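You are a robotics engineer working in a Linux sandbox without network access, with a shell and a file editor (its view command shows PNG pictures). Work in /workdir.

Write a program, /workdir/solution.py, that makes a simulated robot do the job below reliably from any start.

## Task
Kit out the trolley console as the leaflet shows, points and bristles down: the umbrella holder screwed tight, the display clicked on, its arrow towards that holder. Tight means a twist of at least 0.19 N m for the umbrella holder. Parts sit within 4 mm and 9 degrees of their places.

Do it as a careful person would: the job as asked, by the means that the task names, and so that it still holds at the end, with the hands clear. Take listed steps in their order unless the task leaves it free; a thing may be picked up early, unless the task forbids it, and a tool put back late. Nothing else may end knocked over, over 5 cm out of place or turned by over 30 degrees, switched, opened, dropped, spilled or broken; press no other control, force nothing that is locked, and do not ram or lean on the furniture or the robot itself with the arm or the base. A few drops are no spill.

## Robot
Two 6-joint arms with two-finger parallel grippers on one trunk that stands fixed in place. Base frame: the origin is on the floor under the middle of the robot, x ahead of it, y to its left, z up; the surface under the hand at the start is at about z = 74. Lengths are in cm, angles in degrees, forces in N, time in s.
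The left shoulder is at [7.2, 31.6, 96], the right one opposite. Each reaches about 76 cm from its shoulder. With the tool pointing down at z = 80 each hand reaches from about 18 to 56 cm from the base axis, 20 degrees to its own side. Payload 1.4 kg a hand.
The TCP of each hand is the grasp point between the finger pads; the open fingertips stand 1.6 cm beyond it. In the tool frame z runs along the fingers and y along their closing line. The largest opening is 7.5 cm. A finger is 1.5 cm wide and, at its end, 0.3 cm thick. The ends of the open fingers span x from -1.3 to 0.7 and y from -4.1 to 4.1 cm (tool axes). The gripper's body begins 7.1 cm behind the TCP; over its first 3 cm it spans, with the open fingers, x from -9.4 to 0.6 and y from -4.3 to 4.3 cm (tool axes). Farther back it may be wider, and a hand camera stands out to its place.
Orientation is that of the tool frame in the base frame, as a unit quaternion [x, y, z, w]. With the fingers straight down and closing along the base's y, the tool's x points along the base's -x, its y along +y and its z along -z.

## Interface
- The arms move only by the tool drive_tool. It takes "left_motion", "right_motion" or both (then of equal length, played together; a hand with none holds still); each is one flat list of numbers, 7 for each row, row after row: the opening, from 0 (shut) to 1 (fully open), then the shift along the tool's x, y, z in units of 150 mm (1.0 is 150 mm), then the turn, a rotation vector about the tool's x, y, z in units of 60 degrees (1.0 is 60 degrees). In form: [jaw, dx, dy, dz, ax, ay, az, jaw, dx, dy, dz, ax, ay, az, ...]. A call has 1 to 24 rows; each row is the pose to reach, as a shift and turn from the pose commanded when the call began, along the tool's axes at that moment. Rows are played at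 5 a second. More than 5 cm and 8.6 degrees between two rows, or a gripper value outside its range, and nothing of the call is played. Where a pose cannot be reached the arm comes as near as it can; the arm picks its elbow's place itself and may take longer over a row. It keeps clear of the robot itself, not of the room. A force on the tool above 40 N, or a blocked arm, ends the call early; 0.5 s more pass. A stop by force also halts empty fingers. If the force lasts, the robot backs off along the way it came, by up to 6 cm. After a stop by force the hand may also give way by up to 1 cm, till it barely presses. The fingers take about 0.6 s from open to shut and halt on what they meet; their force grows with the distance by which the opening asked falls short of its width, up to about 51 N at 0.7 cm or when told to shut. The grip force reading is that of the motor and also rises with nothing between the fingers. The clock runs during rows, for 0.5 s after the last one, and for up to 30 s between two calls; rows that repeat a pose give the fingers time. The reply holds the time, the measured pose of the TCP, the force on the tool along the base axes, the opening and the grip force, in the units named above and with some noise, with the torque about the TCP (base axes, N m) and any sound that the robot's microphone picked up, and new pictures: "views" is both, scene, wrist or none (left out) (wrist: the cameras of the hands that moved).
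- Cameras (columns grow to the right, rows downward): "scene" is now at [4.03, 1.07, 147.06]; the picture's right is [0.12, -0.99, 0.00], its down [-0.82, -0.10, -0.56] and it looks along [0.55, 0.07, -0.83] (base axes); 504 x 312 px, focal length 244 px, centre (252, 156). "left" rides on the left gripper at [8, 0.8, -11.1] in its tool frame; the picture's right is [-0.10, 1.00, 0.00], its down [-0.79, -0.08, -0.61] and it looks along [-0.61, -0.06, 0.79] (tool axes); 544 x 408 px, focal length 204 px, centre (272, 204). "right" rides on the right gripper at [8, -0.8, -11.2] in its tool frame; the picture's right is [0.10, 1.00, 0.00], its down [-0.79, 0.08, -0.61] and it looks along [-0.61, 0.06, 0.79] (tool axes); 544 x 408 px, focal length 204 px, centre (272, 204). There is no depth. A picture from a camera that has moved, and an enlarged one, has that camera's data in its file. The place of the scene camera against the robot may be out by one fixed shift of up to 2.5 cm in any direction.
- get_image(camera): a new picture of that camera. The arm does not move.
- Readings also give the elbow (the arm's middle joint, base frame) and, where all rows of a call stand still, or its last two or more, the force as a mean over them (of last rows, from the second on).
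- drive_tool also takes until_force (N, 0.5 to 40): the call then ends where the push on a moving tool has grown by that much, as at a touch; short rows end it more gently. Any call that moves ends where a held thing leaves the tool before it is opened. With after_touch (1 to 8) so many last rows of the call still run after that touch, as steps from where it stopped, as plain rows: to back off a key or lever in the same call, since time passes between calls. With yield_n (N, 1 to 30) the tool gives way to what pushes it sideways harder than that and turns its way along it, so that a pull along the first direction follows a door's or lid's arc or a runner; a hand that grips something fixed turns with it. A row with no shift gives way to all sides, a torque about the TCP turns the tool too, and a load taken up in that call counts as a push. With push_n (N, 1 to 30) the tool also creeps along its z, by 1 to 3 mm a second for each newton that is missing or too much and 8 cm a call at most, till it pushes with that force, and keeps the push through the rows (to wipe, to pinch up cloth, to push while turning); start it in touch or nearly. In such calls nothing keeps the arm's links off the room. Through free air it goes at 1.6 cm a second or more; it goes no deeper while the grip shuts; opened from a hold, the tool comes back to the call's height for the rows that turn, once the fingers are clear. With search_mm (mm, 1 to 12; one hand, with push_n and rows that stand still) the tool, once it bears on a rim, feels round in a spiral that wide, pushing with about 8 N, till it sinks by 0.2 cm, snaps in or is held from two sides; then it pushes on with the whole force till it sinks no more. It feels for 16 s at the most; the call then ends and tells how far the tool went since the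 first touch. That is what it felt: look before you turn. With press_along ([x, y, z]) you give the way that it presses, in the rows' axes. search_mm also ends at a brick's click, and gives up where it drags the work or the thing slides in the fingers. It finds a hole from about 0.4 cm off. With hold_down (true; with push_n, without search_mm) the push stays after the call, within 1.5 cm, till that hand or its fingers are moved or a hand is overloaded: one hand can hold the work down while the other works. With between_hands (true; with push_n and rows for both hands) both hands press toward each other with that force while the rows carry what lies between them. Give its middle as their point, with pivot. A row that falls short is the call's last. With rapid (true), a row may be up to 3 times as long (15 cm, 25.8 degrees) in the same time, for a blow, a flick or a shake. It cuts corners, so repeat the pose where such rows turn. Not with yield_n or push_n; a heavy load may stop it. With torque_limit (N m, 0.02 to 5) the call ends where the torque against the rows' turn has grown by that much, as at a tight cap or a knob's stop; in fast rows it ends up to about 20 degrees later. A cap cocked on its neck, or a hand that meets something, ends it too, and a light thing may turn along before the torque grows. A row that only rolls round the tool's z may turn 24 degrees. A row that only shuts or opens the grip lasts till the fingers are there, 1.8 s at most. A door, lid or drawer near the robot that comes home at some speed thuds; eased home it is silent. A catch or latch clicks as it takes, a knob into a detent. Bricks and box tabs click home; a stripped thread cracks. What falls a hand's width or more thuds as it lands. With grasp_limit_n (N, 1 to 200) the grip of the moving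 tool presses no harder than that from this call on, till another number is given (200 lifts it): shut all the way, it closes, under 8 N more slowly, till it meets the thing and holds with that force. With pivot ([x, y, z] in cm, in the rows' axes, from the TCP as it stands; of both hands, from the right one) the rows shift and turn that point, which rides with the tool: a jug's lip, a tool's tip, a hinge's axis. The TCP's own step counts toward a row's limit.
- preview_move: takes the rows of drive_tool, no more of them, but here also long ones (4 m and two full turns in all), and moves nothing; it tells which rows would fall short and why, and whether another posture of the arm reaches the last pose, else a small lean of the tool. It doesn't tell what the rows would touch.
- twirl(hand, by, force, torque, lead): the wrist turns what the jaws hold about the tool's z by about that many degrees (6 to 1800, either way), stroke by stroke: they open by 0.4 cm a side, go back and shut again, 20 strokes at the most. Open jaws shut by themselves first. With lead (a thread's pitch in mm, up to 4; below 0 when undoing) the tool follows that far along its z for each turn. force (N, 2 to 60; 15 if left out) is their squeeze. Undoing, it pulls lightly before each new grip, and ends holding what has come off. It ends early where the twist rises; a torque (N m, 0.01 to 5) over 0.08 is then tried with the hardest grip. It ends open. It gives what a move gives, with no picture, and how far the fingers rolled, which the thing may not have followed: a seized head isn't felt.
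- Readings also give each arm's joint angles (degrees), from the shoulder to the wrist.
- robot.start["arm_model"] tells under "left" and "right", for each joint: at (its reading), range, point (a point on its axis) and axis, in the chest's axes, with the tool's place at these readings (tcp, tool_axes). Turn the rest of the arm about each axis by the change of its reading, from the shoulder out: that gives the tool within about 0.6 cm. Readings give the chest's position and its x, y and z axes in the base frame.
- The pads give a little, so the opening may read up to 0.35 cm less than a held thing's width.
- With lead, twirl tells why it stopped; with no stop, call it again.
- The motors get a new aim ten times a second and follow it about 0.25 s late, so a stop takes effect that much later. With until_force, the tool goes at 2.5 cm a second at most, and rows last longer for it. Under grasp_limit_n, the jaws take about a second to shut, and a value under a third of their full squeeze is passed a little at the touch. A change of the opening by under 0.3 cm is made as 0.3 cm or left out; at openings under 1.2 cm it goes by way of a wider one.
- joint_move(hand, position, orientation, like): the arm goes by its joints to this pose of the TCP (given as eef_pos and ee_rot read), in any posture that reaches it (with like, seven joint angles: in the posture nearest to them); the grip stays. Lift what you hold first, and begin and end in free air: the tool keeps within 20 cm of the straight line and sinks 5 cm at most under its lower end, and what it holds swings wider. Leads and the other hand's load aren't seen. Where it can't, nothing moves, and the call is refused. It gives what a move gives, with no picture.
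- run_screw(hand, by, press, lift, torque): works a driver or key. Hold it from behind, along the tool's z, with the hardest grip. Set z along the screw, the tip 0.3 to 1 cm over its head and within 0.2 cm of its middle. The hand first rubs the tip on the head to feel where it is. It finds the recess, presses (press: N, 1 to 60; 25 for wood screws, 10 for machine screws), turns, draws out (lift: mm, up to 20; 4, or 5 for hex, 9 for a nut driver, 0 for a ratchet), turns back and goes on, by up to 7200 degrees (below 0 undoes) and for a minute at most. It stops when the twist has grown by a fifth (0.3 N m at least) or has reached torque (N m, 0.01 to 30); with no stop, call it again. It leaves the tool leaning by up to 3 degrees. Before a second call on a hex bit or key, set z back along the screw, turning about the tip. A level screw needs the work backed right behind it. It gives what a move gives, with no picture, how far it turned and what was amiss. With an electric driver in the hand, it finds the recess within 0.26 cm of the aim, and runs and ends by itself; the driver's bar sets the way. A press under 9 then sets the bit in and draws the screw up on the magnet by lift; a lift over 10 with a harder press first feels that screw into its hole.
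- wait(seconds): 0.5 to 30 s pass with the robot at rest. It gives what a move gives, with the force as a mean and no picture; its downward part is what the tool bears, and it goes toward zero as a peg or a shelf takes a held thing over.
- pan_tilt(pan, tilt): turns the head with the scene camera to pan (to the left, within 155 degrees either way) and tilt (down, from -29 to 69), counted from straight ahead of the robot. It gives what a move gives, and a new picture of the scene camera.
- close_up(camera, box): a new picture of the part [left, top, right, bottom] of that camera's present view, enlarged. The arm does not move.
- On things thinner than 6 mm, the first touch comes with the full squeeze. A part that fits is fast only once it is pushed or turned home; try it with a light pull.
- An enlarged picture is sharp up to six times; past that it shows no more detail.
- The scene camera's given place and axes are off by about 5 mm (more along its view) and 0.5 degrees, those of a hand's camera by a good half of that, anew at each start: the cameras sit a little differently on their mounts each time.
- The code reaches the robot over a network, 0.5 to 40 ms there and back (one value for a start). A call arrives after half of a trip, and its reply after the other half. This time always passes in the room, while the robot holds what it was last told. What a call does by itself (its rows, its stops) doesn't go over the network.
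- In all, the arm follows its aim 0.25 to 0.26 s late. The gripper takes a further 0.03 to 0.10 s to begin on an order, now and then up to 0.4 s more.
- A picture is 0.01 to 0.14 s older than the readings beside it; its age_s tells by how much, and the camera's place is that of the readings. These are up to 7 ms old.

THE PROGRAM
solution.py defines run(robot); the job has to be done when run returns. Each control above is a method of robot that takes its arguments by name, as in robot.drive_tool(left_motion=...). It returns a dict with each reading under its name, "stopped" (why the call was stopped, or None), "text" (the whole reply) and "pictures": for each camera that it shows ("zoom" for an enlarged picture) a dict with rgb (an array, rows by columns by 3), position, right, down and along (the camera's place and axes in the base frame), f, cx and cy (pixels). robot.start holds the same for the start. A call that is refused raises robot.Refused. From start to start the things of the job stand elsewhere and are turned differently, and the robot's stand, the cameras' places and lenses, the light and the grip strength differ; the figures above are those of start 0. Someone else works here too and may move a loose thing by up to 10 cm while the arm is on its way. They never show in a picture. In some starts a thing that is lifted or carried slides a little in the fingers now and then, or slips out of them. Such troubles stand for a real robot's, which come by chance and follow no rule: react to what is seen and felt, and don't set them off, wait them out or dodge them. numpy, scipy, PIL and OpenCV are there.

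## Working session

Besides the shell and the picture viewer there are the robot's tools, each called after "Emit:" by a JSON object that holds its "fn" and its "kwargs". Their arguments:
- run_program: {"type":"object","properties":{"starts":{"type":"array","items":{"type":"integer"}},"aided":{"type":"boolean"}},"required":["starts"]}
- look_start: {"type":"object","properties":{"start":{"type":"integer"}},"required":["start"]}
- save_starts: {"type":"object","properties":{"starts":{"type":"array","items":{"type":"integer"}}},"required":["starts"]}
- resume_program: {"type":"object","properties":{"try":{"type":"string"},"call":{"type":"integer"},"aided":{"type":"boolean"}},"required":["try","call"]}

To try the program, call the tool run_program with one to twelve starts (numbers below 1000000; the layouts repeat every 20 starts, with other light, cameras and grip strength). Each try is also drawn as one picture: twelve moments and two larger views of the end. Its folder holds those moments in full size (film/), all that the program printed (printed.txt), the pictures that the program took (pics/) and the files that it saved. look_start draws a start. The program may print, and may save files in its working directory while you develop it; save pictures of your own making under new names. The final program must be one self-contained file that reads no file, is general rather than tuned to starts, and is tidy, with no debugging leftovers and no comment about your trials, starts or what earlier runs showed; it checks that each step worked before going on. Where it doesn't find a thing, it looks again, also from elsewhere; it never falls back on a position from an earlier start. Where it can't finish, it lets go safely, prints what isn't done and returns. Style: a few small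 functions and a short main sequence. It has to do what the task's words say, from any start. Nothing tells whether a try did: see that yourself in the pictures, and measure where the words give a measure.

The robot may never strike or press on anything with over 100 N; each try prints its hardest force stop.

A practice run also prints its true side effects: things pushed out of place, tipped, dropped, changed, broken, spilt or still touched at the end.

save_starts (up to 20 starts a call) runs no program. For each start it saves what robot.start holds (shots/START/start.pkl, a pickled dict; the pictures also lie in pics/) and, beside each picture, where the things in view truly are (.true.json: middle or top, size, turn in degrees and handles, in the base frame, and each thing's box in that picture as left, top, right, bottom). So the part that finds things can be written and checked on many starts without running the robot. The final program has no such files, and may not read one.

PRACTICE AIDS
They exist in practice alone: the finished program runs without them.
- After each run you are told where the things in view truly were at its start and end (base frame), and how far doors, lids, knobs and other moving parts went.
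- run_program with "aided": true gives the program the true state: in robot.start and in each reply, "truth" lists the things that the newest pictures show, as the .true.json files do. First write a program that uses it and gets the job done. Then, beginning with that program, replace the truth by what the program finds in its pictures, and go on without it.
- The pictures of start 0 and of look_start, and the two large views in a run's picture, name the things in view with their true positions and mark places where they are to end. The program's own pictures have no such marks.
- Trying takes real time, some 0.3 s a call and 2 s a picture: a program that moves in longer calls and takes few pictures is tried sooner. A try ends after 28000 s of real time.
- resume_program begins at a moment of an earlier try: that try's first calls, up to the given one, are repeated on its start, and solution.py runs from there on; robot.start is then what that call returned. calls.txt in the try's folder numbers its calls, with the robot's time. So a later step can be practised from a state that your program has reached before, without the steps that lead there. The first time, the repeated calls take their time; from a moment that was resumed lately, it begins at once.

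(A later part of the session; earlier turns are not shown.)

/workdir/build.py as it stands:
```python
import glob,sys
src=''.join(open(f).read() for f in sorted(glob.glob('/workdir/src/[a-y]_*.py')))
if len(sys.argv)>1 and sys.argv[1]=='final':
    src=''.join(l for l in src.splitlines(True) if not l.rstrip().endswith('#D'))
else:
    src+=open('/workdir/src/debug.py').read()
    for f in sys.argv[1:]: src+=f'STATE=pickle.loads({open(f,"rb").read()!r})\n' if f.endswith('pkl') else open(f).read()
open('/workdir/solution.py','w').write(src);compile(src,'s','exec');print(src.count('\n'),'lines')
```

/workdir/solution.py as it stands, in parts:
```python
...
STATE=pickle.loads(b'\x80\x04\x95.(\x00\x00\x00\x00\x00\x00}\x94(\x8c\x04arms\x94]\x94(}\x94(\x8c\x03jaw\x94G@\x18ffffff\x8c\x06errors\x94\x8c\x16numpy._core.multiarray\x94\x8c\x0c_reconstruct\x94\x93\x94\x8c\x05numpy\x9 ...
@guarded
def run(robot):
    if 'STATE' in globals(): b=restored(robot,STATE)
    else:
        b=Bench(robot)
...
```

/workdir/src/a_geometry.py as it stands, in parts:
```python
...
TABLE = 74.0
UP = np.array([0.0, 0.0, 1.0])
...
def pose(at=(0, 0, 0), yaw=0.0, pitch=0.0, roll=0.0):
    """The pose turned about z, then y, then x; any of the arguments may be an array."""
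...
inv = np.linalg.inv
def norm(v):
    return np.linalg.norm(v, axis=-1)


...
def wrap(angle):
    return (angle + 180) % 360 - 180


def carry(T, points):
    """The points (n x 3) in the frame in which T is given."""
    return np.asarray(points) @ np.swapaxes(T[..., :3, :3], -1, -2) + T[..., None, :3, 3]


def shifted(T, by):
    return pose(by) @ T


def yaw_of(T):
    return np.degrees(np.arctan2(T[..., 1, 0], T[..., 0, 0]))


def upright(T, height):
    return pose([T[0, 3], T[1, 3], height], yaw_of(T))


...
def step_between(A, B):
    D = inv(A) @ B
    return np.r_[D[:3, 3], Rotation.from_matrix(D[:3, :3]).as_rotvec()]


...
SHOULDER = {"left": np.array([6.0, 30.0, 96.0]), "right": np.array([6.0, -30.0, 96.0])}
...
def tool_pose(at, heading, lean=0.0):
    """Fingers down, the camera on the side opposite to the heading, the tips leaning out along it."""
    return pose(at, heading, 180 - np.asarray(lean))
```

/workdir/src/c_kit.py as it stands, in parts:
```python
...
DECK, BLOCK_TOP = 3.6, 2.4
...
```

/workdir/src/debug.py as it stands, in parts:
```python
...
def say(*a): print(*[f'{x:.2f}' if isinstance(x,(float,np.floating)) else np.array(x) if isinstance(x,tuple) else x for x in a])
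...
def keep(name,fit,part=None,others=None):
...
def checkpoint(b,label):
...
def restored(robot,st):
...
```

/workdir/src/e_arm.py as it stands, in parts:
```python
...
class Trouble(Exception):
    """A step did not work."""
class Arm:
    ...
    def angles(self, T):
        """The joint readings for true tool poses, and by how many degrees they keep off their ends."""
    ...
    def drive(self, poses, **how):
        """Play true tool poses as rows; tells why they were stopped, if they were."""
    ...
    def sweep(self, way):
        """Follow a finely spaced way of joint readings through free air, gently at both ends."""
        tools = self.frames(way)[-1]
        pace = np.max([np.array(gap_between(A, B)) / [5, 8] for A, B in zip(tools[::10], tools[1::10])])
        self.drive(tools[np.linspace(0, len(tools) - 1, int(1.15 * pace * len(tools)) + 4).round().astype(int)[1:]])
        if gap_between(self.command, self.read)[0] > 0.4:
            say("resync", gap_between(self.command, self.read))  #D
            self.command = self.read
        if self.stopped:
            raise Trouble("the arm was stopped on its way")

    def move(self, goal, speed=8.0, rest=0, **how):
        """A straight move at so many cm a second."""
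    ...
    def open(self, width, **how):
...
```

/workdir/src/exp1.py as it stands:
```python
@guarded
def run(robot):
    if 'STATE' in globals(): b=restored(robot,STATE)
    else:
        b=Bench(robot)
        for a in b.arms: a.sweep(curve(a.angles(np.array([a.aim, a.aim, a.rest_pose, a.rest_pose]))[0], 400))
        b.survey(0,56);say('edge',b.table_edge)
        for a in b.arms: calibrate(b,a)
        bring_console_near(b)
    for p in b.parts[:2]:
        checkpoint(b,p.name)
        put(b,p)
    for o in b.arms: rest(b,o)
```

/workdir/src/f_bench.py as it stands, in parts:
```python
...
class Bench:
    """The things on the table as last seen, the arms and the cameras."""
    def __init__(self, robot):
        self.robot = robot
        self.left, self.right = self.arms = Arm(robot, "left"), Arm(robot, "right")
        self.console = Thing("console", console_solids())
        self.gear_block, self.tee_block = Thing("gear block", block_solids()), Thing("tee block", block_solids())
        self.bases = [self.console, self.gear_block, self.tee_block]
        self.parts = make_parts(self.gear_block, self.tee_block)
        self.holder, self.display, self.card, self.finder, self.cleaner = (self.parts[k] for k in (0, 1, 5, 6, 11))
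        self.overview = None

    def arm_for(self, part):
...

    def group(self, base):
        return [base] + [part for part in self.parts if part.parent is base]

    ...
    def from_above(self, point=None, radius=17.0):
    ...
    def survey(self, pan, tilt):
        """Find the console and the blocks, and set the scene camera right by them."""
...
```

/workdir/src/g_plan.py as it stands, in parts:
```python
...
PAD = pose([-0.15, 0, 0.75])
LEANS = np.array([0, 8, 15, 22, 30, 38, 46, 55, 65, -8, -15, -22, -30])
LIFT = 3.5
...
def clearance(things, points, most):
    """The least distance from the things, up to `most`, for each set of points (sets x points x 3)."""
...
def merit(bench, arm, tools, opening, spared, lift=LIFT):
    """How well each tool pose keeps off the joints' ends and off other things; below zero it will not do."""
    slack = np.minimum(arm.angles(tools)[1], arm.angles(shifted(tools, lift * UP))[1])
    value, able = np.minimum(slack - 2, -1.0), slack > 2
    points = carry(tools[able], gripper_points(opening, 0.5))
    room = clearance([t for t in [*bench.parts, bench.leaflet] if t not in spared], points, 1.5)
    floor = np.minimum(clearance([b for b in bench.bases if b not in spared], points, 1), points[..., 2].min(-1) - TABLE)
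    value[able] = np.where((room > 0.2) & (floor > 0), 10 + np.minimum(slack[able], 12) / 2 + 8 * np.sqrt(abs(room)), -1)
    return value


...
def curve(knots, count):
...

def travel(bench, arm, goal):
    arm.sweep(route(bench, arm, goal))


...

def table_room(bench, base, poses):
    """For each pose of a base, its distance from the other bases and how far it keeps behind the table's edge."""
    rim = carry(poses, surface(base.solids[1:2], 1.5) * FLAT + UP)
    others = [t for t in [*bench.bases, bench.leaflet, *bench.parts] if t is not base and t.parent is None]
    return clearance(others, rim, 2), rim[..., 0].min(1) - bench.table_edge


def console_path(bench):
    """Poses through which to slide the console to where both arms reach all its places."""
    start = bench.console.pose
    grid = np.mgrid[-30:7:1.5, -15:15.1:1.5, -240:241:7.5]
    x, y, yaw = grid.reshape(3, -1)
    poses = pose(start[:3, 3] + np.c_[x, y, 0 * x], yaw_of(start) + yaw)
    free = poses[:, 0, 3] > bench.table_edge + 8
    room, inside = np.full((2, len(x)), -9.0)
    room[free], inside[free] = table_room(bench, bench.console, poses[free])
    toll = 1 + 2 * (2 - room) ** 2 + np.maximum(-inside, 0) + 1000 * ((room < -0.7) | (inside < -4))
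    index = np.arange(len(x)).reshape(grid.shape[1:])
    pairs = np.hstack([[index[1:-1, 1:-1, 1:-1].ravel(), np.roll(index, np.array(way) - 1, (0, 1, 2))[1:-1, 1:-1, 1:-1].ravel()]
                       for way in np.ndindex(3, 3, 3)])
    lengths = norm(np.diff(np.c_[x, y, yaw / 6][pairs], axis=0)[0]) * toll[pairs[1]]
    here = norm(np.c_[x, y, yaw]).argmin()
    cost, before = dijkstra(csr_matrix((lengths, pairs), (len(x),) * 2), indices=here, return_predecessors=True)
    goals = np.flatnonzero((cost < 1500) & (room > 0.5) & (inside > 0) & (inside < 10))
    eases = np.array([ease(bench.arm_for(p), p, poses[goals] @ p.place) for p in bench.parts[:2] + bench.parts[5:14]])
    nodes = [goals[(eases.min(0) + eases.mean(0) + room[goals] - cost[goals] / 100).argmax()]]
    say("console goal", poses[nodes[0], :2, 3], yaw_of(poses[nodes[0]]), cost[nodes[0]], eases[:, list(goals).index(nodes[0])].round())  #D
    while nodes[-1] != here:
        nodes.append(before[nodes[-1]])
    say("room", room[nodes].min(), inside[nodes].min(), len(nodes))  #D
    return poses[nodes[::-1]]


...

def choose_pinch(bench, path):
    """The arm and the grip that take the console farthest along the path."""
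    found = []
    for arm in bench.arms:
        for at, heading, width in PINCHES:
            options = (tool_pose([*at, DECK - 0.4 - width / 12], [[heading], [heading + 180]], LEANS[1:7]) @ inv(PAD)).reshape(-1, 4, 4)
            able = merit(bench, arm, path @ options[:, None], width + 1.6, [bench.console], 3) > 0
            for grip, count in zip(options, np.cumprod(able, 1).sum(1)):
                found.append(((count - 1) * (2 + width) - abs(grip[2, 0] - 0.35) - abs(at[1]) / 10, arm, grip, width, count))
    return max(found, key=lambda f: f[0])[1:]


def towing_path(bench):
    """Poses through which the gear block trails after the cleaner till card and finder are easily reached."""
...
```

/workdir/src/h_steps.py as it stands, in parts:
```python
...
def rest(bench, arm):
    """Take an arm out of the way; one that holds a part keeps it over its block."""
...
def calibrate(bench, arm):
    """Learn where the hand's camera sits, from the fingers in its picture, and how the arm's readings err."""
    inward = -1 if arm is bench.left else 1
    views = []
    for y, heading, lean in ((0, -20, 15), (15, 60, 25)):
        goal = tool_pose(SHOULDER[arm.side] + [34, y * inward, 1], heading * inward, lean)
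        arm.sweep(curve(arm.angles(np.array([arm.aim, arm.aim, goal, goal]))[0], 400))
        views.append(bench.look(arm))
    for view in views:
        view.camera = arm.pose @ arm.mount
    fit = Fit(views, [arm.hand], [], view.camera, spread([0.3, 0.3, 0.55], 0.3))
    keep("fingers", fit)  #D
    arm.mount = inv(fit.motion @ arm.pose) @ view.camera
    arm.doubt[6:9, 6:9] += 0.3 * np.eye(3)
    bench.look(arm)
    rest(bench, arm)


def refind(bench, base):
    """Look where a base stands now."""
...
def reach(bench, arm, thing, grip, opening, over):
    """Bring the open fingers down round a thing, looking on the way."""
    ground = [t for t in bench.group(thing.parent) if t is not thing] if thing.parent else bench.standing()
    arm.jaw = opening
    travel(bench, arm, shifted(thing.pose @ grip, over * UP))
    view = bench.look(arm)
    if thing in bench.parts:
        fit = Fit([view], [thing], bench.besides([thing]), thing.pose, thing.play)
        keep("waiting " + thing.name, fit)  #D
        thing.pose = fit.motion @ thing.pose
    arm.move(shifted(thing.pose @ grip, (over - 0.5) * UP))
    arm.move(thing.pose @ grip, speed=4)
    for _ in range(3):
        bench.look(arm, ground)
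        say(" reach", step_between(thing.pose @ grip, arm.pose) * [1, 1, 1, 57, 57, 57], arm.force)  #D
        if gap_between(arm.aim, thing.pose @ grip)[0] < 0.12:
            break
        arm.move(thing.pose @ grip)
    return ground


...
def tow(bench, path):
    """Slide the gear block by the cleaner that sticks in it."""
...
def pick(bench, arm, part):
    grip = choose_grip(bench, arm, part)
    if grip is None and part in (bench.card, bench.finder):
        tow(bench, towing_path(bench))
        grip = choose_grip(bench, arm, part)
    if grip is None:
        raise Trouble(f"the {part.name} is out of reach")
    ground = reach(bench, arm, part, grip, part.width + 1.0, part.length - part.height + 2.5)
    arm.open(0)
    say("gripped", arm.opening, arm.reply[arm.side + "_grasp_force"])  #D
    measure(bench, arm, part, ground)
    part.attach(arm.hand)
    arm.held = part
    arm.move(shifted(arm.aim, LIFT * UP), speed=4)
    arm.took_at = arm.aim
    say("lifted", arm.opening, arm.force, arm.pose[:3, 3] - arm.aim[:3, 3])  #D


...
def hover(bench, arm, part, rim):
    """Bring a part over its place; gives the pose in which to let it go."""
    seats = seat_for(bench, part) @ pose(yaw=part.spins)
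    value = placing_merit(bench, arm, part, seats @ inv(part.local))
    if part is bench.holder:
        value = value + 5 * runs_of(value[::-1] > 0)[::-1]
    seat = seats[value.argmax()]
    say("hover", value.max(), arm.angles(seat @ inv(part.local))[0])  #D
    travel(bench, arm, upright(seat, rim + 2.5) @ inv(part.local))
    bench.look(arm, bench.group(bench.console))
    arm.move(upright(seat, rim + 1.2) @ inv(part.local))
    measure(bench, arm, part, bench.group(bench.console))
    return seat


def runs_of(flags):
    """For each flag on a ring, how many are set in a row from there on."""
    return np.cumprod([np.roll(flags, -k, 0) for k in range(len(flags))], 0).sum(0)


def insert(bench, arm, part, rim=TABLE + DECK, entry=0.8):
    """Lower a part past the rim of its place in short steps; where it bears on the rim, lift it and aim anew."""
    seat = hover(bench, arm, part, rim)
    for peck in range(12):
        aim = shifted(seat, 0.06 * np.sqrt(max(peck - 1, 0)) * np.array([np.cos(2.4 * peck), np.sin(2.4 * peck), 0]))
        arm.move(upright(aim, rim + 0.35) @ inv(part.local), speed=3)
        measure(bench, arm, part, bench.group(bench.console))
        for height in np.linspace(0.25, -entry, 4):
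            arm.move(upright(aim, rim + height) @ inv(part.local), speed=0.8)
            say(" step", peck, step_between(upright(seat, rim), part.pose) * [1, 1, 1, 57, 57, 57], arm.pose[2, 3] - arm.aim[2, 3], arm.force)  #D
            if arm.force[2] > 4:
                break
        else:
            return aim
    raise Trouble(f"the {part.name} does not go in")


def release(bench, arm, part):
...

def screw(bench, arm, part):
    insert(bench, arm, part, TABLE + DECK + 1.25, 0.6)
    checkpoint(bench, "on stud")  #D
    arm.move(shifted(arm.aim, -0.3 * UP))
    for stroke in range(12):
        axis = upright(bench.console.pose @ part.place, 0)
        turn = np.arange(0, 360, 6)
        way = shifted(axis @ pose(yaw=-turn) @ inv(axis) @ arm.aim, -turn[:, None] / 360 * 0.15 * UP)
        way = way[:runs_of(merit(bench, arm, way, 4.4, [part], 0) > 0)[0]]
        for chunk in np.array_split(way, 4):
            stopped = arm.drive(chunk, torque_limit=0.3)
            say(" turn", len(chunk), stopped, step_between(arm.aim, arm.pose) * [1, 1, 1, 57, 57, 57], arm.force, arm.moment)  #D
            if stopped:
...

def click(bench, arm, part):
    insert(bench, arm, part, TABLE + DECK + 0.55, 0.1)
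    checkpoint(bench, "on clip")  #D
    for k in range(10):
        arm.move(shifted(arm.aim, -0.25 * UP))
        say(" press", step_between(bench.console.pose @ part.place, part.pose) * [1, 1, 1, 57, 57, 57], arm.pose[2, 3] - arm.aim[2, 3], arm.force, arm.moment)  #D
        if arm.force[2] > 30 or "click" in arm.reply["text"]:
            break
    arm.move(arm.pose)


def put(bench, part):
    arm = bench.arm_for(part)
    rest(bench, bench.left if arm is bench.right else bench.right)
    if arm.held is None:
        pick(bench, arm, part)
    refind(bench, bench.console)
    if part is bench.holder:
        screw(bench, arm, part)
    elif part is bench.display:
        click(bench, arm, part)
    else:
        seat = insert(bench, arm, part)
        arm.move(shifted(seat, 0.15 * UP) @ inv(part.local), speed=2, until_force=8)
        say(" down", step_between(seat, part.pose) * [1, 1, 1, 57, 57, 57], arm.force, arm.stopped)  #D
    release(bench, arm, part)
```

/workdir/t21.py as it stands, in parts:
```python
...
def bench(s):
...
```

```bash
cd /workdir && ls runs | tail -1; ./lg 17 | grep -v -E '\] look|route' | cut -c1-200
```

```text
015_start17
===== umbrella holder call 57 clock 112.30
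umbrella holder heading 0 lean 8 merit 49.30
 [13] waiting umbrella holder .74 125 [.05 -.06 -. -. -. .01]
 reach [.05 .03 -.17 -.03 .53 -.2] [.1 .1 .9]
gripped 3.30 55.30
 [16] umbrella holder .71 433 [-.01 -.04 -.03 .04 -.34 .27]
lifted 3.30 [1.7 -1.1 -1.1] [.04 -.03 -.1]
 refind console .79 [34.61 -3.13] -96.66
hover 108.10 [29.78 23.22 102.23 56.47 -6.15 -112.37]
 [19] umbrella holder .52 345 [.01 -.03 -.04 -.2 .03 -.03]
 [21] umbrella holder .53 342 [-. -. .01 -.04 . -.06]
 step 0 [-.03 .05 .23 .15 -.03 .01] -.02 [-.8 -.7 -.7]
 step 0 [.02 .01 -.01 . .04 .11] .03 [.2 .8 -.3]
 step 0 [.01 .05 -.24 . .04 .11] .08 [-.9 .4 .6]
 step 0 [.03 .01 -.51 . .04 .11] .09 [.9 .4 -.2]
===== on stud call 82 clock 151.10
 turn 10 False [.13 .02 -.28 -.03 .49 -.65] [-1.5 -.9 4.5] [-.16 .54 .03]
 turn 10 False [.18 -.02 -.26 -.17 .39 -.72] [-2.6 -2. 5.1] [-.02 .09 .08]
 turn 10 False [.13 -.12 -.25 -.02 .54 -.55] [2.4 .7 5.3] [-.07 .09 .09]
 turn 9 False [.09 -.1 -.22 .12 .3 -.73] [2.6 1.3 5.6] [.15 .14 .04]
 refind console .77 [34.66 -3.18] -97.00
 [23] umbrella holder .61 278 [.02 .01 .01 .13 1.13 -.13]
stroke 0 [. -.02 .32] [-.01 .01 1.]
 turn 10 False [.07 .03 -.03 -.35 .42 -.81] [-5.6 -4.3 .8] [.29 -.11 .11]
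 turn 10 False [.18 .09 -.07 -.1 .35 -.68] [-3.3 -2.8 .3] [.32 .13 .1]
 turn 10 False [.06 -.09 -.03 .14 .45 -.75] [3.9 1.8 1.4] [.1 .16 .04]
 turn 10 False [.08 . .04 .24 .01 -.47] [4. .8 2.] [-.16 . .03]
 refind console .75 [34.77 -3.27] -97.11
 [25] umbrella holder .62 288 [-.29 -.17 .17 -.6 1.3 .1]
 SLID .53
stroke 1 [-.03 -.09 .] [-.01 .01 1.]
 turn 10 False [.04 .05 -.1 -.21 .2 -.52] [4.9 2.7 2.7] [.18 .38 .07]
 turn 10 False [.16 . -.14 -.25 .38 -.7] [5.9 3.2 3.2] [.1 .08 .05]
 turn 10 False [.11 -.07 -.09 -.02 .33 -.16] [4.5 3.2 3.2] [-.17 .2 .09]
 turn 10 False [.07 -.03 -.03 .21 .3 -.99] [1.2 2.1 1.1] [-.22 -.39 .05]
 refind console .74 [34.78 -3.29] -97.14
 [27] umbrella holder .62 288 [-.26 -.19 -.08 -1.09 1.25 -.]
 SLID .38
stroke 2 [-.02 -.07 -.05] [-.01 .01 1.]
 turn 10 False [.12 .05 -.03 -.22 .1 -.67] [-1.3 -.8 .4] [-.2 .45 .06]
 turn 10 False [.14 .03 -.08 -.26 .23 -.7] [.5 .6 2.9] [-.16 .23 .08]
 turn 10 False [.11 -.02 -.07 .01 .21 -.38] [4.4 2.1 1.9] [-.08 .26 .04]
 turn 10 False [.1 .02 -. .2 .36 -.34] [3.4 2.7 .8] [-.28 . .07]
 refind console .74 [34.81 -3.32] -97.10
 [29] umbrella holder .65 270 [-.31 -.08 -.08 -.95 1.72 -.18]
 SLID .52
stroke 3 [-.02 -.07 -.13] [-.01 .01 1.]
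 turn 10 False [.1 .1 -.05 -.15 .04 -.82] [.8 .2 1.1] [-.19 .57 .12]
 turn 10 False [.13 .04 -.04 -.3 .37 -.69] [. . -.2] [-.05 .24 .06]
 turn 10 False [.07 .02 .01 -.06 .5 -.62] [-3.3 -.1 -.3] [.01 -.27 .08]
 turn 10 False [.1 .04 .05 .19 .23 -.49] [3.4 2.8 .2] [-.17 -.02 .05]
 refind console .75 [34.86 -3.35] -97.23
 [31] umbrella holder .63 251 [-.31 -.13 -.05 -.94 1.91 .07]
 SLID .41
stroke 4 [-.02 -.05 -.19] [-.01 .01 1.]
 turn 10 False [.02 .08 .04 -.39 .04 -.48] [-5.2 -3.2 -.1] [.09 .05 .08]
 turn 10 False [.07 . . -.2 .26 -.78] [4. 1. .6] [.1 .37 .05]
 turn 10 False [.06 -.02 .01 .07 .25 -.72] [6.1 1.6 -.3] [.14 .07 .07]
 turn 10 False [-.01 -.03 .11 .35 .16 -.48] [-1. -.1 -.2] [-.01 -.09 .06]
 refind console .74 [34.95 -3.42] -97.45
 [33] umbrella holder .48 248 [-.1 -.15 -.02 -.38 .46 -.05]
 SLID .37
stroke 5 [-.07 -.08 -.25] [-. -.01 1.]
 TEXT 156 stopped in row 9 (right hand): the torque grew by the amount asked; the commanded pose is now the measured one
 turn 10 stopped in row 9 (right hand): the torque grew by the amount asked; the commanded pose is now the measured one [-. . . . -. -.] [1.9 .7 -.1] [-.08 .2 -.07]
 refind console .75 [34.96 -3.53] -98.26
 [35] umbrella holder .48 247 [-.23 -.17 .25 .1 1.35 .02]
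 SLID .42
stroke 6 [-.04 -.11 -.5] [-.03 .01 1.]
===== tight call 161 clock 307.80
 [37] seated umbrella holder .71 291 [.02 .02 .09 -.11 -.47 -.12]
===== display call 165 clock 310.70
display heading 90 lean 15 merit 41.84
 [39] waiting display .88 127 [. .07 -. -. -. -.03]
 reach [-.2 .09 -.09 -.6 -.08 -.37] [-.8 -.1 1.9]
gripped 4.30 55.00
 [42] display .74 308 [-.02 .09 -.02 -.21 .49 -.1]
lifted 4.30 [.4 -.6 -2.4] [.15 -.08 -.07]
 refind console .76 [34.96 -3.53] -98.30
hover 26.64 [33.18 19.83 124.99 22.28 11.47 41.95]
 [45] display .56 234 [.01 . -.02 -.29 -.05 -.24]
 [47] display .50 216 [.02 -. -. -.21 .51 -.21]
 step 0 [.12 -.05 .25 -.2 -.03 .45] .00 [2.2 .2 -1.3]
 step 0 [.11 -.01 .18 -.07 .11 .34] .04 [-.1 -.3 -.1]
 step 0 [.07 .03 .07 -.08 .21 .47] .05 [-2.3 -2.1 2.2]
 step 0 [.05 -.03 .05 -.08 .2 .47] .15 [1.5 -.9 1.1]
===== on clip call 189 clock 340.00
 press [.02 .02 .29 .03 .34 .37] .09 [. .4 .] [.01 . -.01]
 press [-.02 -.06 .15 -.08 .31 .48] .20 [-1.1 -1.8 7.] [-.07 .21 .03]
 press [.02 -.02 .09 .03 .32 .49] .39 [-1.2 -.5 11.8] [-.1 .14 .01]
 TEXT 193 heard: snap
 press [.03 -.02 -.07 -.21 .2 .48] .48 [-3.8 -1.9 17.2] [-.17 .08 -.07]
 press [.01 -.07 -.11 -.21 .19 .48] .69 [-1.5 .3 24.8] [-.22 .36 -.08]
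 press [.1 -.14 -.27 -.42 -.06 .56] .78 [-3.6 -1.6 28.1] [-.16 .17 -.08]
 press [.22 -.29 -.5 -.64 -.18 .54] .80 [-2.5 .1 30.] [-.4 .34 -.12]
 press [.31 -.41 -.62 -.85 -.42 .5] .94 [-5.7 -3.3 37.2] [-.13 .07 -.09]
 [49] seated display .60 238 [.04 -.01 .09 -1.26 .29 .31]
real 247.81 cpu 9.44 pics 45
 
```

```bash
cd /workdir && cat > src/exp2.py <<'E'
@guarded
def run(robot):
    b=restored(robot,STATE);a=b.right;a.command=a.read;a.jaw=0;p=b.holder
    axis=upright(b.console.pose@p.place,0)
    for d in [1]*9+[-1]*34:
        a.drive([axis@pose(yaw=d)@inv(axis)@a.aim]);print(d,f'{yaw_of(a.aim):.1f} {yaw_of(a.pose):.1f}',a.moment,a.force)
    refind(b,b.console)
E
python3 build.py runs/015_start17/cp161.pkl src/exp2.py
```

```text
1312 lines
```

Emit:
{"fn": "resume_program", "kwargs": {"try": "015_start17", "call": 156, "aided": true}}

```text
start 17: the program ran to its end; ended at 338 s after 45 calls; force stops 0; side effects: tc brolly is still touched; picture: runs/016_start17/film.png
truly, at the start (base frame, cm): trolley console middle [49.5, 0.1, 76.4], turned 0.0 degrees; match ball middle [47.6, 16.5, 78.0], turned -179.0 degrees; match ball middle [47.4, 28.9, 78.0], turned -129.0 degrees; match ball middle [47.5, 22.7, 78.0], turned -79.0 degrees; long tee middle [30.6, 29.1, 77.9], turned -89.0 degrees; long tee middle [30.8, 20.3, 77.9], turned -89.0 degrees; long tee middle [30.9, 15.9, 77.9], turned -89.0 degrees; long tee middle [35.2, 24.7, 77.9], turned -89.0 degrees; short tee middle [30.7, 24.7, 77.1], turned -89.0 degrees; short tee middle [35.1, 29.1, 77.1], turned -89.0 degrees; score pencil middle [35.2, 20.4, 78.9], turned -89.0 degrees; marker pen middle [35.4, 15.9, 79.2], turned -89.0 degrees; marker chip middle [40.8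, 18.2, 76.4], turned -89.0 degrees; marker chip middle [40.7, 27.2, 76.4], turned -89.0 degrees; pitch fork middle [36.5, -26.5, 78.2], turned -111.0 degrees; groove cleaner middle [34.6, -31.2, 78.9], turned -111.0 degrees
truly, at the end (base frame, cm): trolley console middle [36.8, -2.1, 76.5], turned -111.0 degrees; match ball middle [47.6, 16.5, 78.0], turned -179.0 degrees; match ball middle [47.5, 28.9, 78.0], turned -129.0 degrees; match ball middle [47.5, 22.7, 78.0], turned -79.0 degrees; long tee middle [30.8, 20.3, 77.9], turned -89.0 degrees; long tee middle [30.9, 15.9, 77.9], turned -89.0 degrees; long tee middle [35.2, 24.7, 77.9], turned -89.0 degrees; short tee middle [35.1, 29.1, 77.1], turned -89.0 degrees; score pencil middle [35.2, 20.4, 78.9], turned -89.0 degrees; marker pen middle [35.4, 15.9, 79.2], turned -89.0 degrees; marker chip middle [40.8, 18.2, 76.4], turned -89.0 degrees; marker chip middle [40.7, 27.2, 76.4], turned -89.0 degrees; pitch fork middle [36.5, -26.5, 78.2], turned -111.0 degrees; groove cleaner middle [34.6, -31.2, 78.9], turned -111.0 degrees; laser finder middle [46.7, -31.9, 81.5], turned -111.0 degrees; score card middle [50.6, -41.7, 79.9], turned -111.0 degrees
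```

```bash
cd /workdir && ls runs | tail -1; ./lg 17 | grep -v -E '\] look|route' | cut -c1-200
```

```text
016_start17
1 -76.8 -77.7 [-.13 .53 -.31] [5.4 1.8 1.]
1 -75.8 -77.2 [-.12 .37 -.33] [2.6 3.7 2.]
1 -74.8 -76.1 [-.24 .48 -.43] [6. 5.1 1.2]
1 -73.8 -75.5 [-.03 .08 -.28] [1.8 1.8 2.]
1 -72.8 -74.4 [.09 -.09 -.3] [.8 2.4 2.]
1 -71.8 -73.4 [.1 -.19 -.31] [2.2 .7 1.8]
1 -70.8 -72.5 [.15 -.23 -.29] [.7 1.4 2.1]
1 -69.8 -71.5 [.19 -.25 -.25] [.3 1.6 1.9]
1 -68.8 -70.5 [.22 -.23 -.25] [2.2 .9 2.6]
-1 -69.8 -70.8 [-.14 . -.23] [.2 1.9 .3]
-1 -70.8 -70.8 [.2 -.13 -.04] [-2.8 -2.5 -.8]
-1 -71.8 -71.0 [.03 . .06] [.7 -1. .5]
-1 -72.8 -71.4 [.23 -.29 .22] [-3.1 -3.2 -.2]
-1 -73.8 -72.0 [.27 -.37 .3] [-6.4 -3.3 .]
-1 -74.8 -72.9 [.25 -.4 .29] [-4. -3.1 -.3]
-1 -75.8 -74.1 [.22 -.37 .25] [-4.7 -2.8 .8]
-1 -76.8 -74.6 [-.29 .09 .28] [.5 .6 .7]
-1 -77.8 -75.7 [.2 -.43 .3] [-4.2 -3. .4]
-1 -78.8 -76.6 [-.25 -.28 .29] [-2.9 -.5 -.2]
-1 -79.8 -77.5 [.07 .26 .39] [1.4 .3 .6]
-1 -80.8 -78.4 [-.26 -.15 .34] [-3. -.1 -.2]
-1 -81.8 -79.5 [.18 -.4 .33] [-4.9 -2.1 -.1]
-1 -82.8 -80.2 [.27 -.42 .38] [-6.9 -3.7 -1.]
-1 -83.8 -81.0 [-.13 .21 .32] [-1.2 -1.1 .4]
-1 -84.8 -82.5 [-.19 -.01 .34] [-2.9 -1.5 .3]
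-1 -85.8 -83.1 [-.28 .14 .37] [-1.5 1.2 -.2]
-1 -86.8 -84.6 [.24 -.35 .48] [-4.4 -4. -1.]
-1 -87.8 -84.8 [.08 -.34 .51] [2.2 1.3 1.3]
-1 -88.8 -85.5 [-.11 -.25 .5] [-2.5 -.1 -.6]
-1 -89.8 -86.4 [-.16 -.17 .47] [-4.1 -.6 -.3]
-1 -90.8 -88.0 [-.15 -.33 .51] [-7.2 -2. .1]
-1 -91.8 -88.2 [.16 -.38 .67] [-5.6 -2.9 .]
-1 -92.8 -90.3 [-.19 -.2 .4] [-2.4 .8 .3]
-1 -93.8 -91.5 [-.24 -.23 .38] [-4.9 .3 -.3]
-1 -94.8 -91.5 [.08 -.38 .54] [-4.5 -1.5 .2]
-1 -95.8 -93.3 [-.03 -.33 .4] [-6.2 -2. -.3]
-1 -96.8 -94.0 [-.16 -.23 .44] [-6.3 -.5 .1]
-1 -97.8 -95.2 [-.24 -.24 .38] [-4.9 -.2 -.4]
-1 -98.8 -96.2 [-.15 -.21 .42] [-4.4 -.2 .9]
-1 -99.8 -97.1 [.26 -.35 .57] [-7.7 -3.9 .5]
-1 -100.8 -97.1 [-.05 -.28 .5] [-4.5 .4 .6]
-1 -101.8 -98.0 [.02 -.33 .66] [-5.2 -.5 .7]
-1 -102.8 -98.2 [-.03 -.36 .77] [-5.4 -1.6 -.5]
 refind console .76 [37.38 -2.73] -110.69
real 53.80 cpu .96 pics 1
 
```

```bash
cd /workdir && python3 - <<'E'
s=open('src/f_bench.py').read()
s=s.replace('''    def group(self, base):''','''    def other(self, arm):
        return self.left if arm is self.right else self.right

    def group(self, base):''')
open('src/f_bench.py','w').write(s)
s=open('src/g_plan.py').read()
s=s.replace("[t for t in [*bench.parts, bench.leaflet] if t not in spared], points, 1.5)","[t for t in [*bench.parts, bench.leaflet] if t not in spared], points, 1.5)\n    room = np.minimum(room, clearance([bench.other(arm).hand], points, 5) - 3.5)")
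s=s.replace('''def table_room(bench, base, poses):
    """For each pose of a base, its distance from the other bases and''','''def table_room(bench, base, poses, *more):
    """For each pose of a base, its distance from other things on the table and''')
s=s.replace("[*bench.bases, bench.leaflet, *bench.parts] if t is not base","[*bench.bases, *bench.parts, *more] if t is not base")
s=s.replace("table_room(bench, bench.console, poses[free])","table_room(bench, bench.console, poses[free], bench.leaflet)")
s=s.replace("def choose_pinch(bench, path):","def choose_pinch(bench, arms, path):").replace("""    for arm in bench.arms:
        for at, heading""","""    for arm in arms:
        for at, heading""")
s+='''

def longest_stroke(bench, arm, part):
    """Grips, turning clockwise, for the longest stroke that the arm can make round a standing part."""
    options = tool_pose(part.height * UP, np.arange(360, 0, -6)[:, None], LEANS[:4]) @ inv(PAD)
    able = merit(bench, arm, part.pose @ options, part.width + 1.0, [part]) > 0
    counts = np.cumprod([np.roll(able, -k, 0) for k in range(32)], 0).sum(0)
    first, lean = np.unravel_index((counts - LEANS[:4] / 4).argmax(), counts.shape)
    say("stroke", counts[first, lean], LEANS[lean])  #D
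    return np.roll(options[:, lean], -first, 0)[:counts[first, lean]]
'''
open('src/g_plan.py','w').write(s)
s=open('src/h_steps.py').read()
s=s.replace("choose_pinch(bench, path)","choose_pinch(bench, bench.arms, path)")
s=s.replace('''    if part is bench.holder:
        value = value + 5 * runs_of(value[::-1] > 0)[::-1]
''','')
a=s.index('def runs_of');b=s.index('def insert')
s=s[:a]+s[b:]
a=s.index('def screw');b=s.index('def click')
s=s[:a]+'''def wind_up(arm, part):
    """Turn the gripped holder on by single degrees; tells whether it stands a firm twist."""
    for _ in range(12):
        arm.drive([part.pose @ pose(yaw=-1.2) @ inv(part.pose) @ arm.aim])
        say("  wind", yaw_of(arm.aim), yaw_of(arm.pose), arm.moment)  #D
        if arm.moment[2] > TIGHT:
            return True
    return False


def screw(bench, arm, part):
    """Turn the holder down its stud, stroke by stroke, while the other hand holds the console."""
    helper, pinch, width, _ = choose_pinch(bench, [bench.other(arm)], bench.console.pose[None])
    reach(bench, helper, bench.console, pinch, width + 1.8, 4)
    helper.open(0)
    stroke = longest_stroke(bench, arm, part)
    reach(bench, arm, part, stroke[0], part.width + 1.2, LIFT)
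    way = part.pose @ stroke
    for _ in range(600 // len(way)):
        arm.open(0)
        tight = arm.drive(shifted(way, -0.2 * UP), torque_limit=0.3) and wind_up(arm, part)
        say(" turn", arm.stopped, step_between(arm.aim, arm.pose) * [1, 1, 1, 57, 57, 57], arm.force, arm.moment)  #D
        if tight:
            checkpoint(bench, "tight")  #D
            break
        arm.open(part.width + 1.2)
        arm.drive(way[abs(wrap(yaw_of(way) - yaw_of(arm.aim))).argmin()::-1])
    arm.move(arm.pose)
    helper.open(width + 1.5)
    helper.move(shifted(helper.aim, 3 * UP))
    rest(bench, helper)


'''+s[b:]
s=s.replace('''or "click" in arm.reply["text"]''','''or "heard" in arm.reply''').replace("arm.force[2] > 30","arm.force[2] > 33")
s=s.replace('''        screw(bench, arm, part)
''','''        insert(bench, arm, part, TABLE + DECK + 1.25, 0.6)
        release(bench, arm, part)
        screw(bench, arm, part)
''').replace("bench.left if arm is bench.right else bench.right","bench.other(arm)")
s=s.replace("def wind_up","TIGHT = 0.45  # N m as read, which includes the wrist's own friction\n\n\ndef wind_up")
open('src/h_steps.py','w').write(s)
E
python3 t21.py | grep -E '[TX]|\.' | cut -c1-31,52-60,108-
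python3 build.py runs/010_start17/cp56.pkl src/exp1.py
```

```text
 0  35   1  -90   44 -25  -61     8   8  -6.0 -4.0 0.0 21.5 2.0 7.0
 1  46  -1  -88   44 -26  -91    30   8  -10.0 2.0 0.0 16.9 1.6 -3.7
 3  49  -6 -102   45 -31  -91    22  15  -12.0 6.0 0.0 5.8 1.7 -5.2
 6  45   1 -100   49 -28 -108    22  15  -14.0 4.0 0.0 19.1 2.0 0.5
 7  44  -3  -91   51 -33 -118    38  15  -8.0 6.0 0.0 20.7 1.8 2.3
 9  39  -4  -90   46 -33  -74     0   8  -4.0 0.0 0.0 22.7 2.0 2.1
10  43  -5  -89   45 -29  -88     8   8  -16.0 4.0 0.0 18.1 1.3 -0.4
11  42   2  -90   44 -25  -83    22   8  -20.0 -4.0 0.0 14.6 1.8 -2.0
12  42 -11  -98   44 -43  -87     0   8  -14.0 0.0 0.0 19.3 2.0 1.9
15  48  -2  -95   46 -28  -94    30  15  -16.0 4.0 0.0 11.3 2.0 -3.8
16  37   4  -91   47 -23  -95     8   8  -8.0 0.0 0.0 21.3 2.0 5.9
18  42  -2  -92   45 -29  -85     8   8  -4.0 4.0 0.0 22.1 2.0 0.1
19  42  -2  -93   45 -32  -95    15   8  -12.0 0.0 0.0 19.4 2.0 -0.6
1329 lines
```

Emit:
{"fn": "resume_program", "kwargs": {"try": "010_start17", "call": 56, "aided": true}}

```text
start 17: the program ran to its end; ended at 352 s after 131 calls; force stops 0; side effects: none; picture: runs/017_start17/film.png
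truly, at the start (base frame, cm): trolley console middle [49.5, 0.1, 76.4], turned 0.0 degrees; match ball middle [47.6, 16.5, 78.0], turned -179.0 degrees; match ball middle [47.4, 28.9, 78.0], turned -129.0 degrees; match ball middle [47.5, 22.7, 78.0], turned -79.0 degrees; long tee middle [30.6, 29.1, 77.9], turned -89.0 degrees; long tee middle [30.8, 20.3, 77.9], turned -89.0 degrees; long tee middle [30.9, 15.9, 77.9], turned -89.0 degrees; long tee middle [35.2, 24.7, 77.9], turned -89.0 degrees; short tee middle [30.7, 24.7, 77.1], turned -89.0 degrees; short tee middle [35.1, 29.1, 77.1], turned -89.0 degrees; score pencil middle [35.2, 20.4, 78.9], turned -89.0 degrees; marker pen middle [35.4, 15.9, 79.2], turned -89.0 degrees; marker chip middle [40.8, 18.2, 76.4], turned -89.0 degrees; marker chip middle [40.7, 27.2, 76.4], turned -89.0 degrees; pitch fork middle [36.5, -26.5, 78.2], turned -111.0 degrees; groove cleaner middle [34.6, -31.2, 78.9], turned -111.0 degrees
truly, at the end (base frame, cm): trolley console middle [34.1, -2.5, 76.4], turned -97.0 degrees; match ball middle [47.6, 16.5, 78.0], turned -179.0 degrees; match ball middle [47.4, 28.9, 78.0], turned -129.0 degrees; match ball middle [47.5, 22.7, 78.0], turned -79.0 degrees; long tee middle [30.8, 20.3, 77.9], turned -89.0 degrees; long tee middle [30.9, 15.9, 77.9], turned -89.0 degrees; long tee middle [35.2, 24.7, 77.9], turned -89.0 degrees; short tee middle [30.7, 24.7, 77.1], turned -89.0 degrees; score pencil middle [35.2, 20.4, 78.9], turned -89.0 degrees; marker pen middle [35.4, 15.9, 79.2], turned -89.0 degrees; marker chip middle [40.8, 18.2, 76.4], turned -89.0 degrees; marker chip middle [40.7, 27.2, 76.4], turned -89.0 degrees; pitch fork middle [36.5, -26.5, 78.2],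 turned -111.0 degrees; groove cleaner middle [34.6, -31.2, 78.9], turned -111.0 degrees; laser finder middle [46.7, -31.9, 81.5], turned -111.0 degrees; score card middle [50.6, -41.7, 79.9], turned -111.0 degrees
```

```bash
cd /workdir && ls runs | tail -1; ./lg 17 | grep -v -E '\] look|route|step' | cut -c1-170
```

```text
017_start17
===== umbrella holder call 57 clock 112.30
umbrella holder heading 0 lean 8 merit 49.30
 [13] waiting umbrella holder .73 126 [.06 -.06 -. -. -. .02]
 reach [.07 .03 -.14 -.09 .44 .19] [-.4 .3 1.4]
gripped 3.30 55.10
 [16] umbrella holder .70 432 [. -.03 -.02 .09 -.32 .15]
lifted 3.30 [-4.2 .5 -2.8] [-.01 .01 -.09]
 refind console .79 [34.61 -3.13] -96.66
hover 33.72 [28.47 25.22 99.34 48.36 -4.43 -37.95]
 [19] umbrella holder .56 387 [-.02 .01 .02 .06 .06 -.09]
 [21] umbrella holder .57 385 [. . -.01 -.07 .08 -.05]
 [23] seated umbrella holder .64 366 [.05 .01 .58 -.06 -.29 .12]
 reach [.09 .04 -.07 .09 -.13 .09] [-1.7 . .8]
stroke 32 0
 [27] waiting umbrella holder .76 116 [.02 -.02 . . -. -.05]
 reach [.04 -.02 -. .08 .14 .01] [.5 .4 .8]
 turn False [.17 -.02 -.13 -.21 .34 -.23] [3.9 2.6 4.1] [-.2 .11 .06]
 turn False [.05 .02 -.14 .07 .49 -.59] [2.4 1.6 1.2] [.18 -.28 .07]
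 turn False [.07 .05 -.09 -.06 .05 -.45] [2.8 1.5 2.] [.14 -.03 .06]
 turn False [.03 .03 -.15 -.06 .05 -.24] [4.6 1.1 3.4] [-.16 .22 .04]
 turn False [.04 .03 -.15 -.06 .06 -.6] [3.4 2. 2.3] [.11 -.03 .07]
 turn False [.05 .02 -.13 -.03 .16 -.35] [3.5 2.7 2.4] [-.01 .1 .04]
 turn False [.02 .04 -.09 -.06 .05 -.35] [3.2 1.9 2.3] [.06 .01 .07]
 TEXT 143 stopped in row 4 (right hand): the torque grew by the amount asked; the commanded pose is now the measured one
 wind 173.05 173.89 [-.11 .22 .19]
 wind 171.85 173.67 [-.22 .26 .35]
 wind 170.65 173.32 [-.25 .18 .49]
 turn False [-. -.06 -.02 -.13 -.07 -2.66] [3.3 2.6 .7] [-.25 .18 .49]
===== tight call 146 clock 307.30
resync [.46 .97]
 [30] seated umbrella holder .68 396 [.01 .01 .06 -.4 .06 -.56]
===== display call 155 clock 320.50
display heading 90 lean 15 merit 41.94
 [32] waiting display .87 124 [-. .07 -. -. -. .14]
 reach [-.07 .07 -.15 -.26 .05 .07] [-1.1 .3 1.]
gripped 4.30 54.70
 [35] display .76 307 [-. . -.02 -.09 .46 .13]
lifted 4.30 [-.6 .1 -2.2] [-.13 -.09 .01]
 refind console .76 [34.63 -3.12] -96.67
hover 27.17 [34.04 20.08 124.6 22.46 11.19 41.25]
 [38] display .58 230 [. -. . -.32 -. -.13]
 [40] display .52 217 [.01 -. .01 -.19 .41 -.16]
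===== on clip call 177 clock 340.60
 press [.03 .03 .26 -.07 .13 -.02] .06 [.1 .5 .8] [.02 .02 -.03]
 press [-.02 -.01 .16 -.07 .11 .09] .22 [.3 -.9 3.4] [-.04 .15 -.02]
 press [-.02 -.01 .08 -.07 .11 .09] .38 [-.9 -.6 11.5] [-.02 .16 .]
 TEXT 181 heard: snap
 press [-.02 -.08 -.08 -.18 .11 .09] .47 [-1.7 -2.2 16.2] [.11 .24 -.02]
 [42] seated display .58 251 [.04 -.01 .07 -1.3 .34 -.2]
real 309.05 cpu 7.57 pics 30
 
```

```bash
cd /workdir && cat > src/exp2.py <<'E'
@guarded
def run(robot):
    b=restored(robot,STATE);a=b.right;p=b.holder
    axis=upright(b.console.pose@p.place,0)
    for d in [-2]*24:
        a.drive([axis@pose(yaw=d)@inv(axis)@a.aim]);print(f'{yaw_of(a.aim):.1f} {yaw_of(a.pose):.1f}',a.moment[2],end=' | ')
    refind(b,b.console)
E
python3 build.py runs/017_start17/cp146.pkl src/exp2.py
```

```text
1323 lines
```

Emit:
{"fn": "resume_program", "kwargs": {"try": "017_start17", "call": 146, "aided": true}}

```text
start 17: the program ran to its end; ended at 327 s after 26 calls; force stops 0; side effects: tc tray is still touched; tc brolly is still touched; picture: runs/018_start17/film.png
truly, at the start (base frame, cm): trolley console middle [49.5, 0.1, 76.4], turned 0.0 degrees; match ball middle [47.6, 16.5, 78.0], turned -179.0 degrees; match ball middle [47.4, 28.9, 78.0], turned -129.0 degrees; match ball middle [47.5, 22.7, 78.0], turned -79.0 degrees; long tee middle [30.6, 29.1, 77.9], turned -89.0 degrees; long tee middle [30.8, 20.3, 77.9], turned -89.0 degrees; long tee middle [30.9, 15.9, 77.9], turned -89.0 degrees; long tee middle [35.2, 24.7, 77.9], turned -89.0 degrees; short tee middle [30.7, 24.7, 77.1], turned -89.0 degrees; short tee middle [35.1, 29.1, 77.1], turned -89.0 degrees; score pencil middle [35.2, 20.4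, 78.9], turned -89.0 degrees; marker pen middle [35.4, 15.9, 79.2], turned -89.0 degrees; marker chip middle [40.8, 18.2, 76.4], turned -89.0 degrees; marker chip middle [40.7, 27.2, 76.4], turned -89.0 degrees; pitch fork middle [36.5, -26.5, 78.2], turned -111.0 degrees; groove cleaner middle [34.6, -31.2, 78.9], turned -111.0 degrees
truly, at the end (base frame, cm): trolley console middle [34.1, -2.4, 76.5], turned -100.0 degrees; match ball middle [47.6, 16.5, 78.0], turned -179.0 degrees; match ball middle [47.4, 28.9, 78.0], turned -129.0 degrees; match ball middle [47.5, 22.7, 78.0], turned -79.0 degrees; long tee middle [30.8, 20.3, 77.9], turned -89.0 degrees; long tee middle [30.9, 15.9, 77.9], turned -89.0 degrees; long tee middle [35.2, 24.7, 77.9], turned -89.0 degrees; short tee middle [35.1, 29.1, 77.1], turned -89.0 degrees; score pencil middle [35.2, 20.4, 78.9], turned -89.0 degrees; marker pen middle [35.4, 15.9, 79.2], turned -89.0 degrees; marker chip middle [40.8, 18.2, 76.4], turned -89.0 degrees; marker chip middle [40.7, 27.2, 76.4], turned -89.0 degrees; pitch fork middle [36.5, -26.5, 78.2], turned -111.0 degrees; groove cleaner middle [34.6, -31.2, 78.9], turned -111.0 degrees; laser finder middle [46.7, -31.9, 81.5], turned -111.0 degrees; score card middle [50.6, -41.7, 79.9], turned -111.0 degrees
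```

```bash
cd /workdir && W=2000 ./lg 17
```

```text
168.6 172.6 .69 | 166.6 171.0 .72 | 164.6 170.0 .93 | 162.6 168.8 .98 | 160.6 166.4 .93 | 158.6 164.1 .89 | 156.6 161.6 .78 | 154.6 159.6 .76 | 152.6 156.4 .65 | 150.6 154.5 .59 | 148.6 151.8 .55 | 146.6 149.5 .45 | 144.6 147.1 .35 | 142.6 144.2 .2 | 140.6 143.2 .36 | 138.6 141.9 .52 | 136.6 140.8 .65 | 134.6 139.5 .9 | 132.6 138.5 .97 | 130.6 136.7 1.09 | 128.6 134.1 .92 | 126.6 132.1 .88 | 124.6 129.6 .84 | 122.6 127.5 .72 | refind console .74 [34.66 -3.02] -99.84
real 32.14 cpu .92 pics 1
 
```

```bash
cd /workdir && cat > src/i_main.py <<'E'


# ---------------------------------------------------------------- the job

def get_ready(bench):
    for arm in bench.arms:
        swing(arm, arm.rest_pose)
    bench.survey(0, 56)
    for arm in bench.arms:
        calibrate(bench, arm)


def recover(bench):
    """After a mishap: take the hands out of the way and look where everything is."""
    for arm in bench.arms:
        if not arm.held:
            arm.open(arm.opening + 1.0)
        arm.move(shifted(arm.pose, 2 * UP))
    for arm in bench.arms:
        rest(bench, arm)
    for base in bench.bases:
        refind(bench, base)


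def persist(bench, task, *things):
    """Do a step; after a mishap, look round and try it again."""
    for attempt in range(4):
        try:
            if attempt:
                recover(bench)
            return task(bench, *things)
        except (Trouble, bench.robot.Refused) as trouble:
            print("Trouble:", trouble)
            snapshot(bench)  #D
    raise Trouble("a step keeps failing")
E
python3 - <<'E'
s=open('/workdir/src/g_plan.py').read()
s=s.replace('''def travel(bench, arm, goal):''','''def swing(arm, goal):
    """Go straight by the joints, high above the table."""
    arm.sweep(curve(arm.angles(np.array([arm.aim, arm.aim, goal, goal]))[0], 400))


def travel(bench, arm, goal):''')
open('/workdir/src/g_plan.py','w').write(s)
s=open('/workdir/src/h_steps.py').read()
s=s.replace('''        goal = tool_pose(SHOULDER[arm.side] + [34, y * inward, 1], heading * inward, lean)
        arm.sweep(curve(arm.angles(np.array([arm.aim, arm.aim, goal, goal]))[0], 400))
''','''        swing(arm, tool_pose(SHOULDER[arm.side] + [34, y * inward, 1], heading * inward, lean))
''')
s=s.replace("        tow(bench, towing_path(bench))\n","        path = towing_path(bench)\n        tow(bench, path)\n        bench.towed.append(path)\n")
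s=s.replace('''        keep("waiting " + thing.name, fit)  #D
''','''        keep("waiting " + thing.name, fit)  #D
        if fit.seen < 0.3:
            raise Trouble(f"the {thing.name} is not where it was")
''')
open('/workdir/src/h_steps.py','w').write(s)
s=open('/workdir/src/f_bench.py').read()
s=s.replace("        self.overview = None\n","        self.overview, self.towed = None, []\n")
open('/workdir/src/f_bench.py','w').write(s)
s=open('/workdir/src/e_arm.py').read()
s=s.replace("[0] > 0.4:","[0] > 0.8:")
open('/workdir/src/e_arm.py','w').write(s)
s=open('/workdir/src/debug.py').read()
s+='''
def snapshot(b):
    r=b.robot.close_up(camera='scene',box=[90,70,414,270]);cv2.imwrite(f's{COUNT[0]:04d}.jpg',r['pictures']['zoom']['rgb'][...,::-1])
    ours=[p.middle for p in b.parts if p.parent is None or p.parent.local is not None]+[t.pose[:3,3]+[0,0,h] for t,h in zip(b.bases,(2.4,1.2,1.2)) if t.local is not None]
    for t in r.get('truth') or ():
        if 'centre' in t and ours and max(t['size'])<30 and 'leaf' not in t['name'] and norm(np.array(ours)-t['centre']).min()>1.8: say('   TRUTH',t['name'],t['centre'],t['yaw'],t['tilt'])
def verdict(b):
    r=b.robot.get_image(camera='scene');T=r.get('truth')
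    b.from_above(b.console.pose[:3,3]+4*UP,13)
    if not T: return
    c=next(t for t in T if t['name']=='trolley console');C=pose([*c['centre'][:2],74],yaw_of(b.console.pose)+wrap(c['yaw']-yaw_of(b.console.pose))*.5);o=[]
    for p in b.parts:
        w=carry(C@p.place,[p.length/2*UP])[0];t=min((t for t in T if 'centre' in t),key=lambda t:norm(w-t['centre']));d=norm(w-t['centre'])
        o.append(f'{10*d:.0f}' if d<.35 and (t['tilt']<8 or 'ball' in p.name) else f'<{p.name} {d:.1f} {t["tilt"]}>')
    say('VERDICT',*o)
'''
open('/workdir/src/debug.py','w').write(s)
E
cat > src/exp1.py <<'E'
@guarded
def run(robot):
    if 'STATE' in globals(): b=restored(robot,STATE)
    else:
        b=Bench(robot)
        persist(b,get_ready)
        persist(b,bring_console_near)
    for p in b.parts:
        if p.parent is b.console: continue
        checkpoint(b,p.name)
        try: persist(b,put,p)
        except Trouble:
            print('FAILED',p.name);a=b.arm_for(p);a.open(5);a.held=None;p.parent=None;p.local=pose([0,0,0])
        while p is b.finder and b.towed:
            path=b.towed.pop();persist(b,tow,b,) if 0 else persist(b,tow,np.array([b.gear_block.pose,*path[-2::-1]]))
    for o in b.arms: rest(b,o)
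    verdict(b)
E
python3 build.py src/exp1.py
```

```text
1390 lines
```

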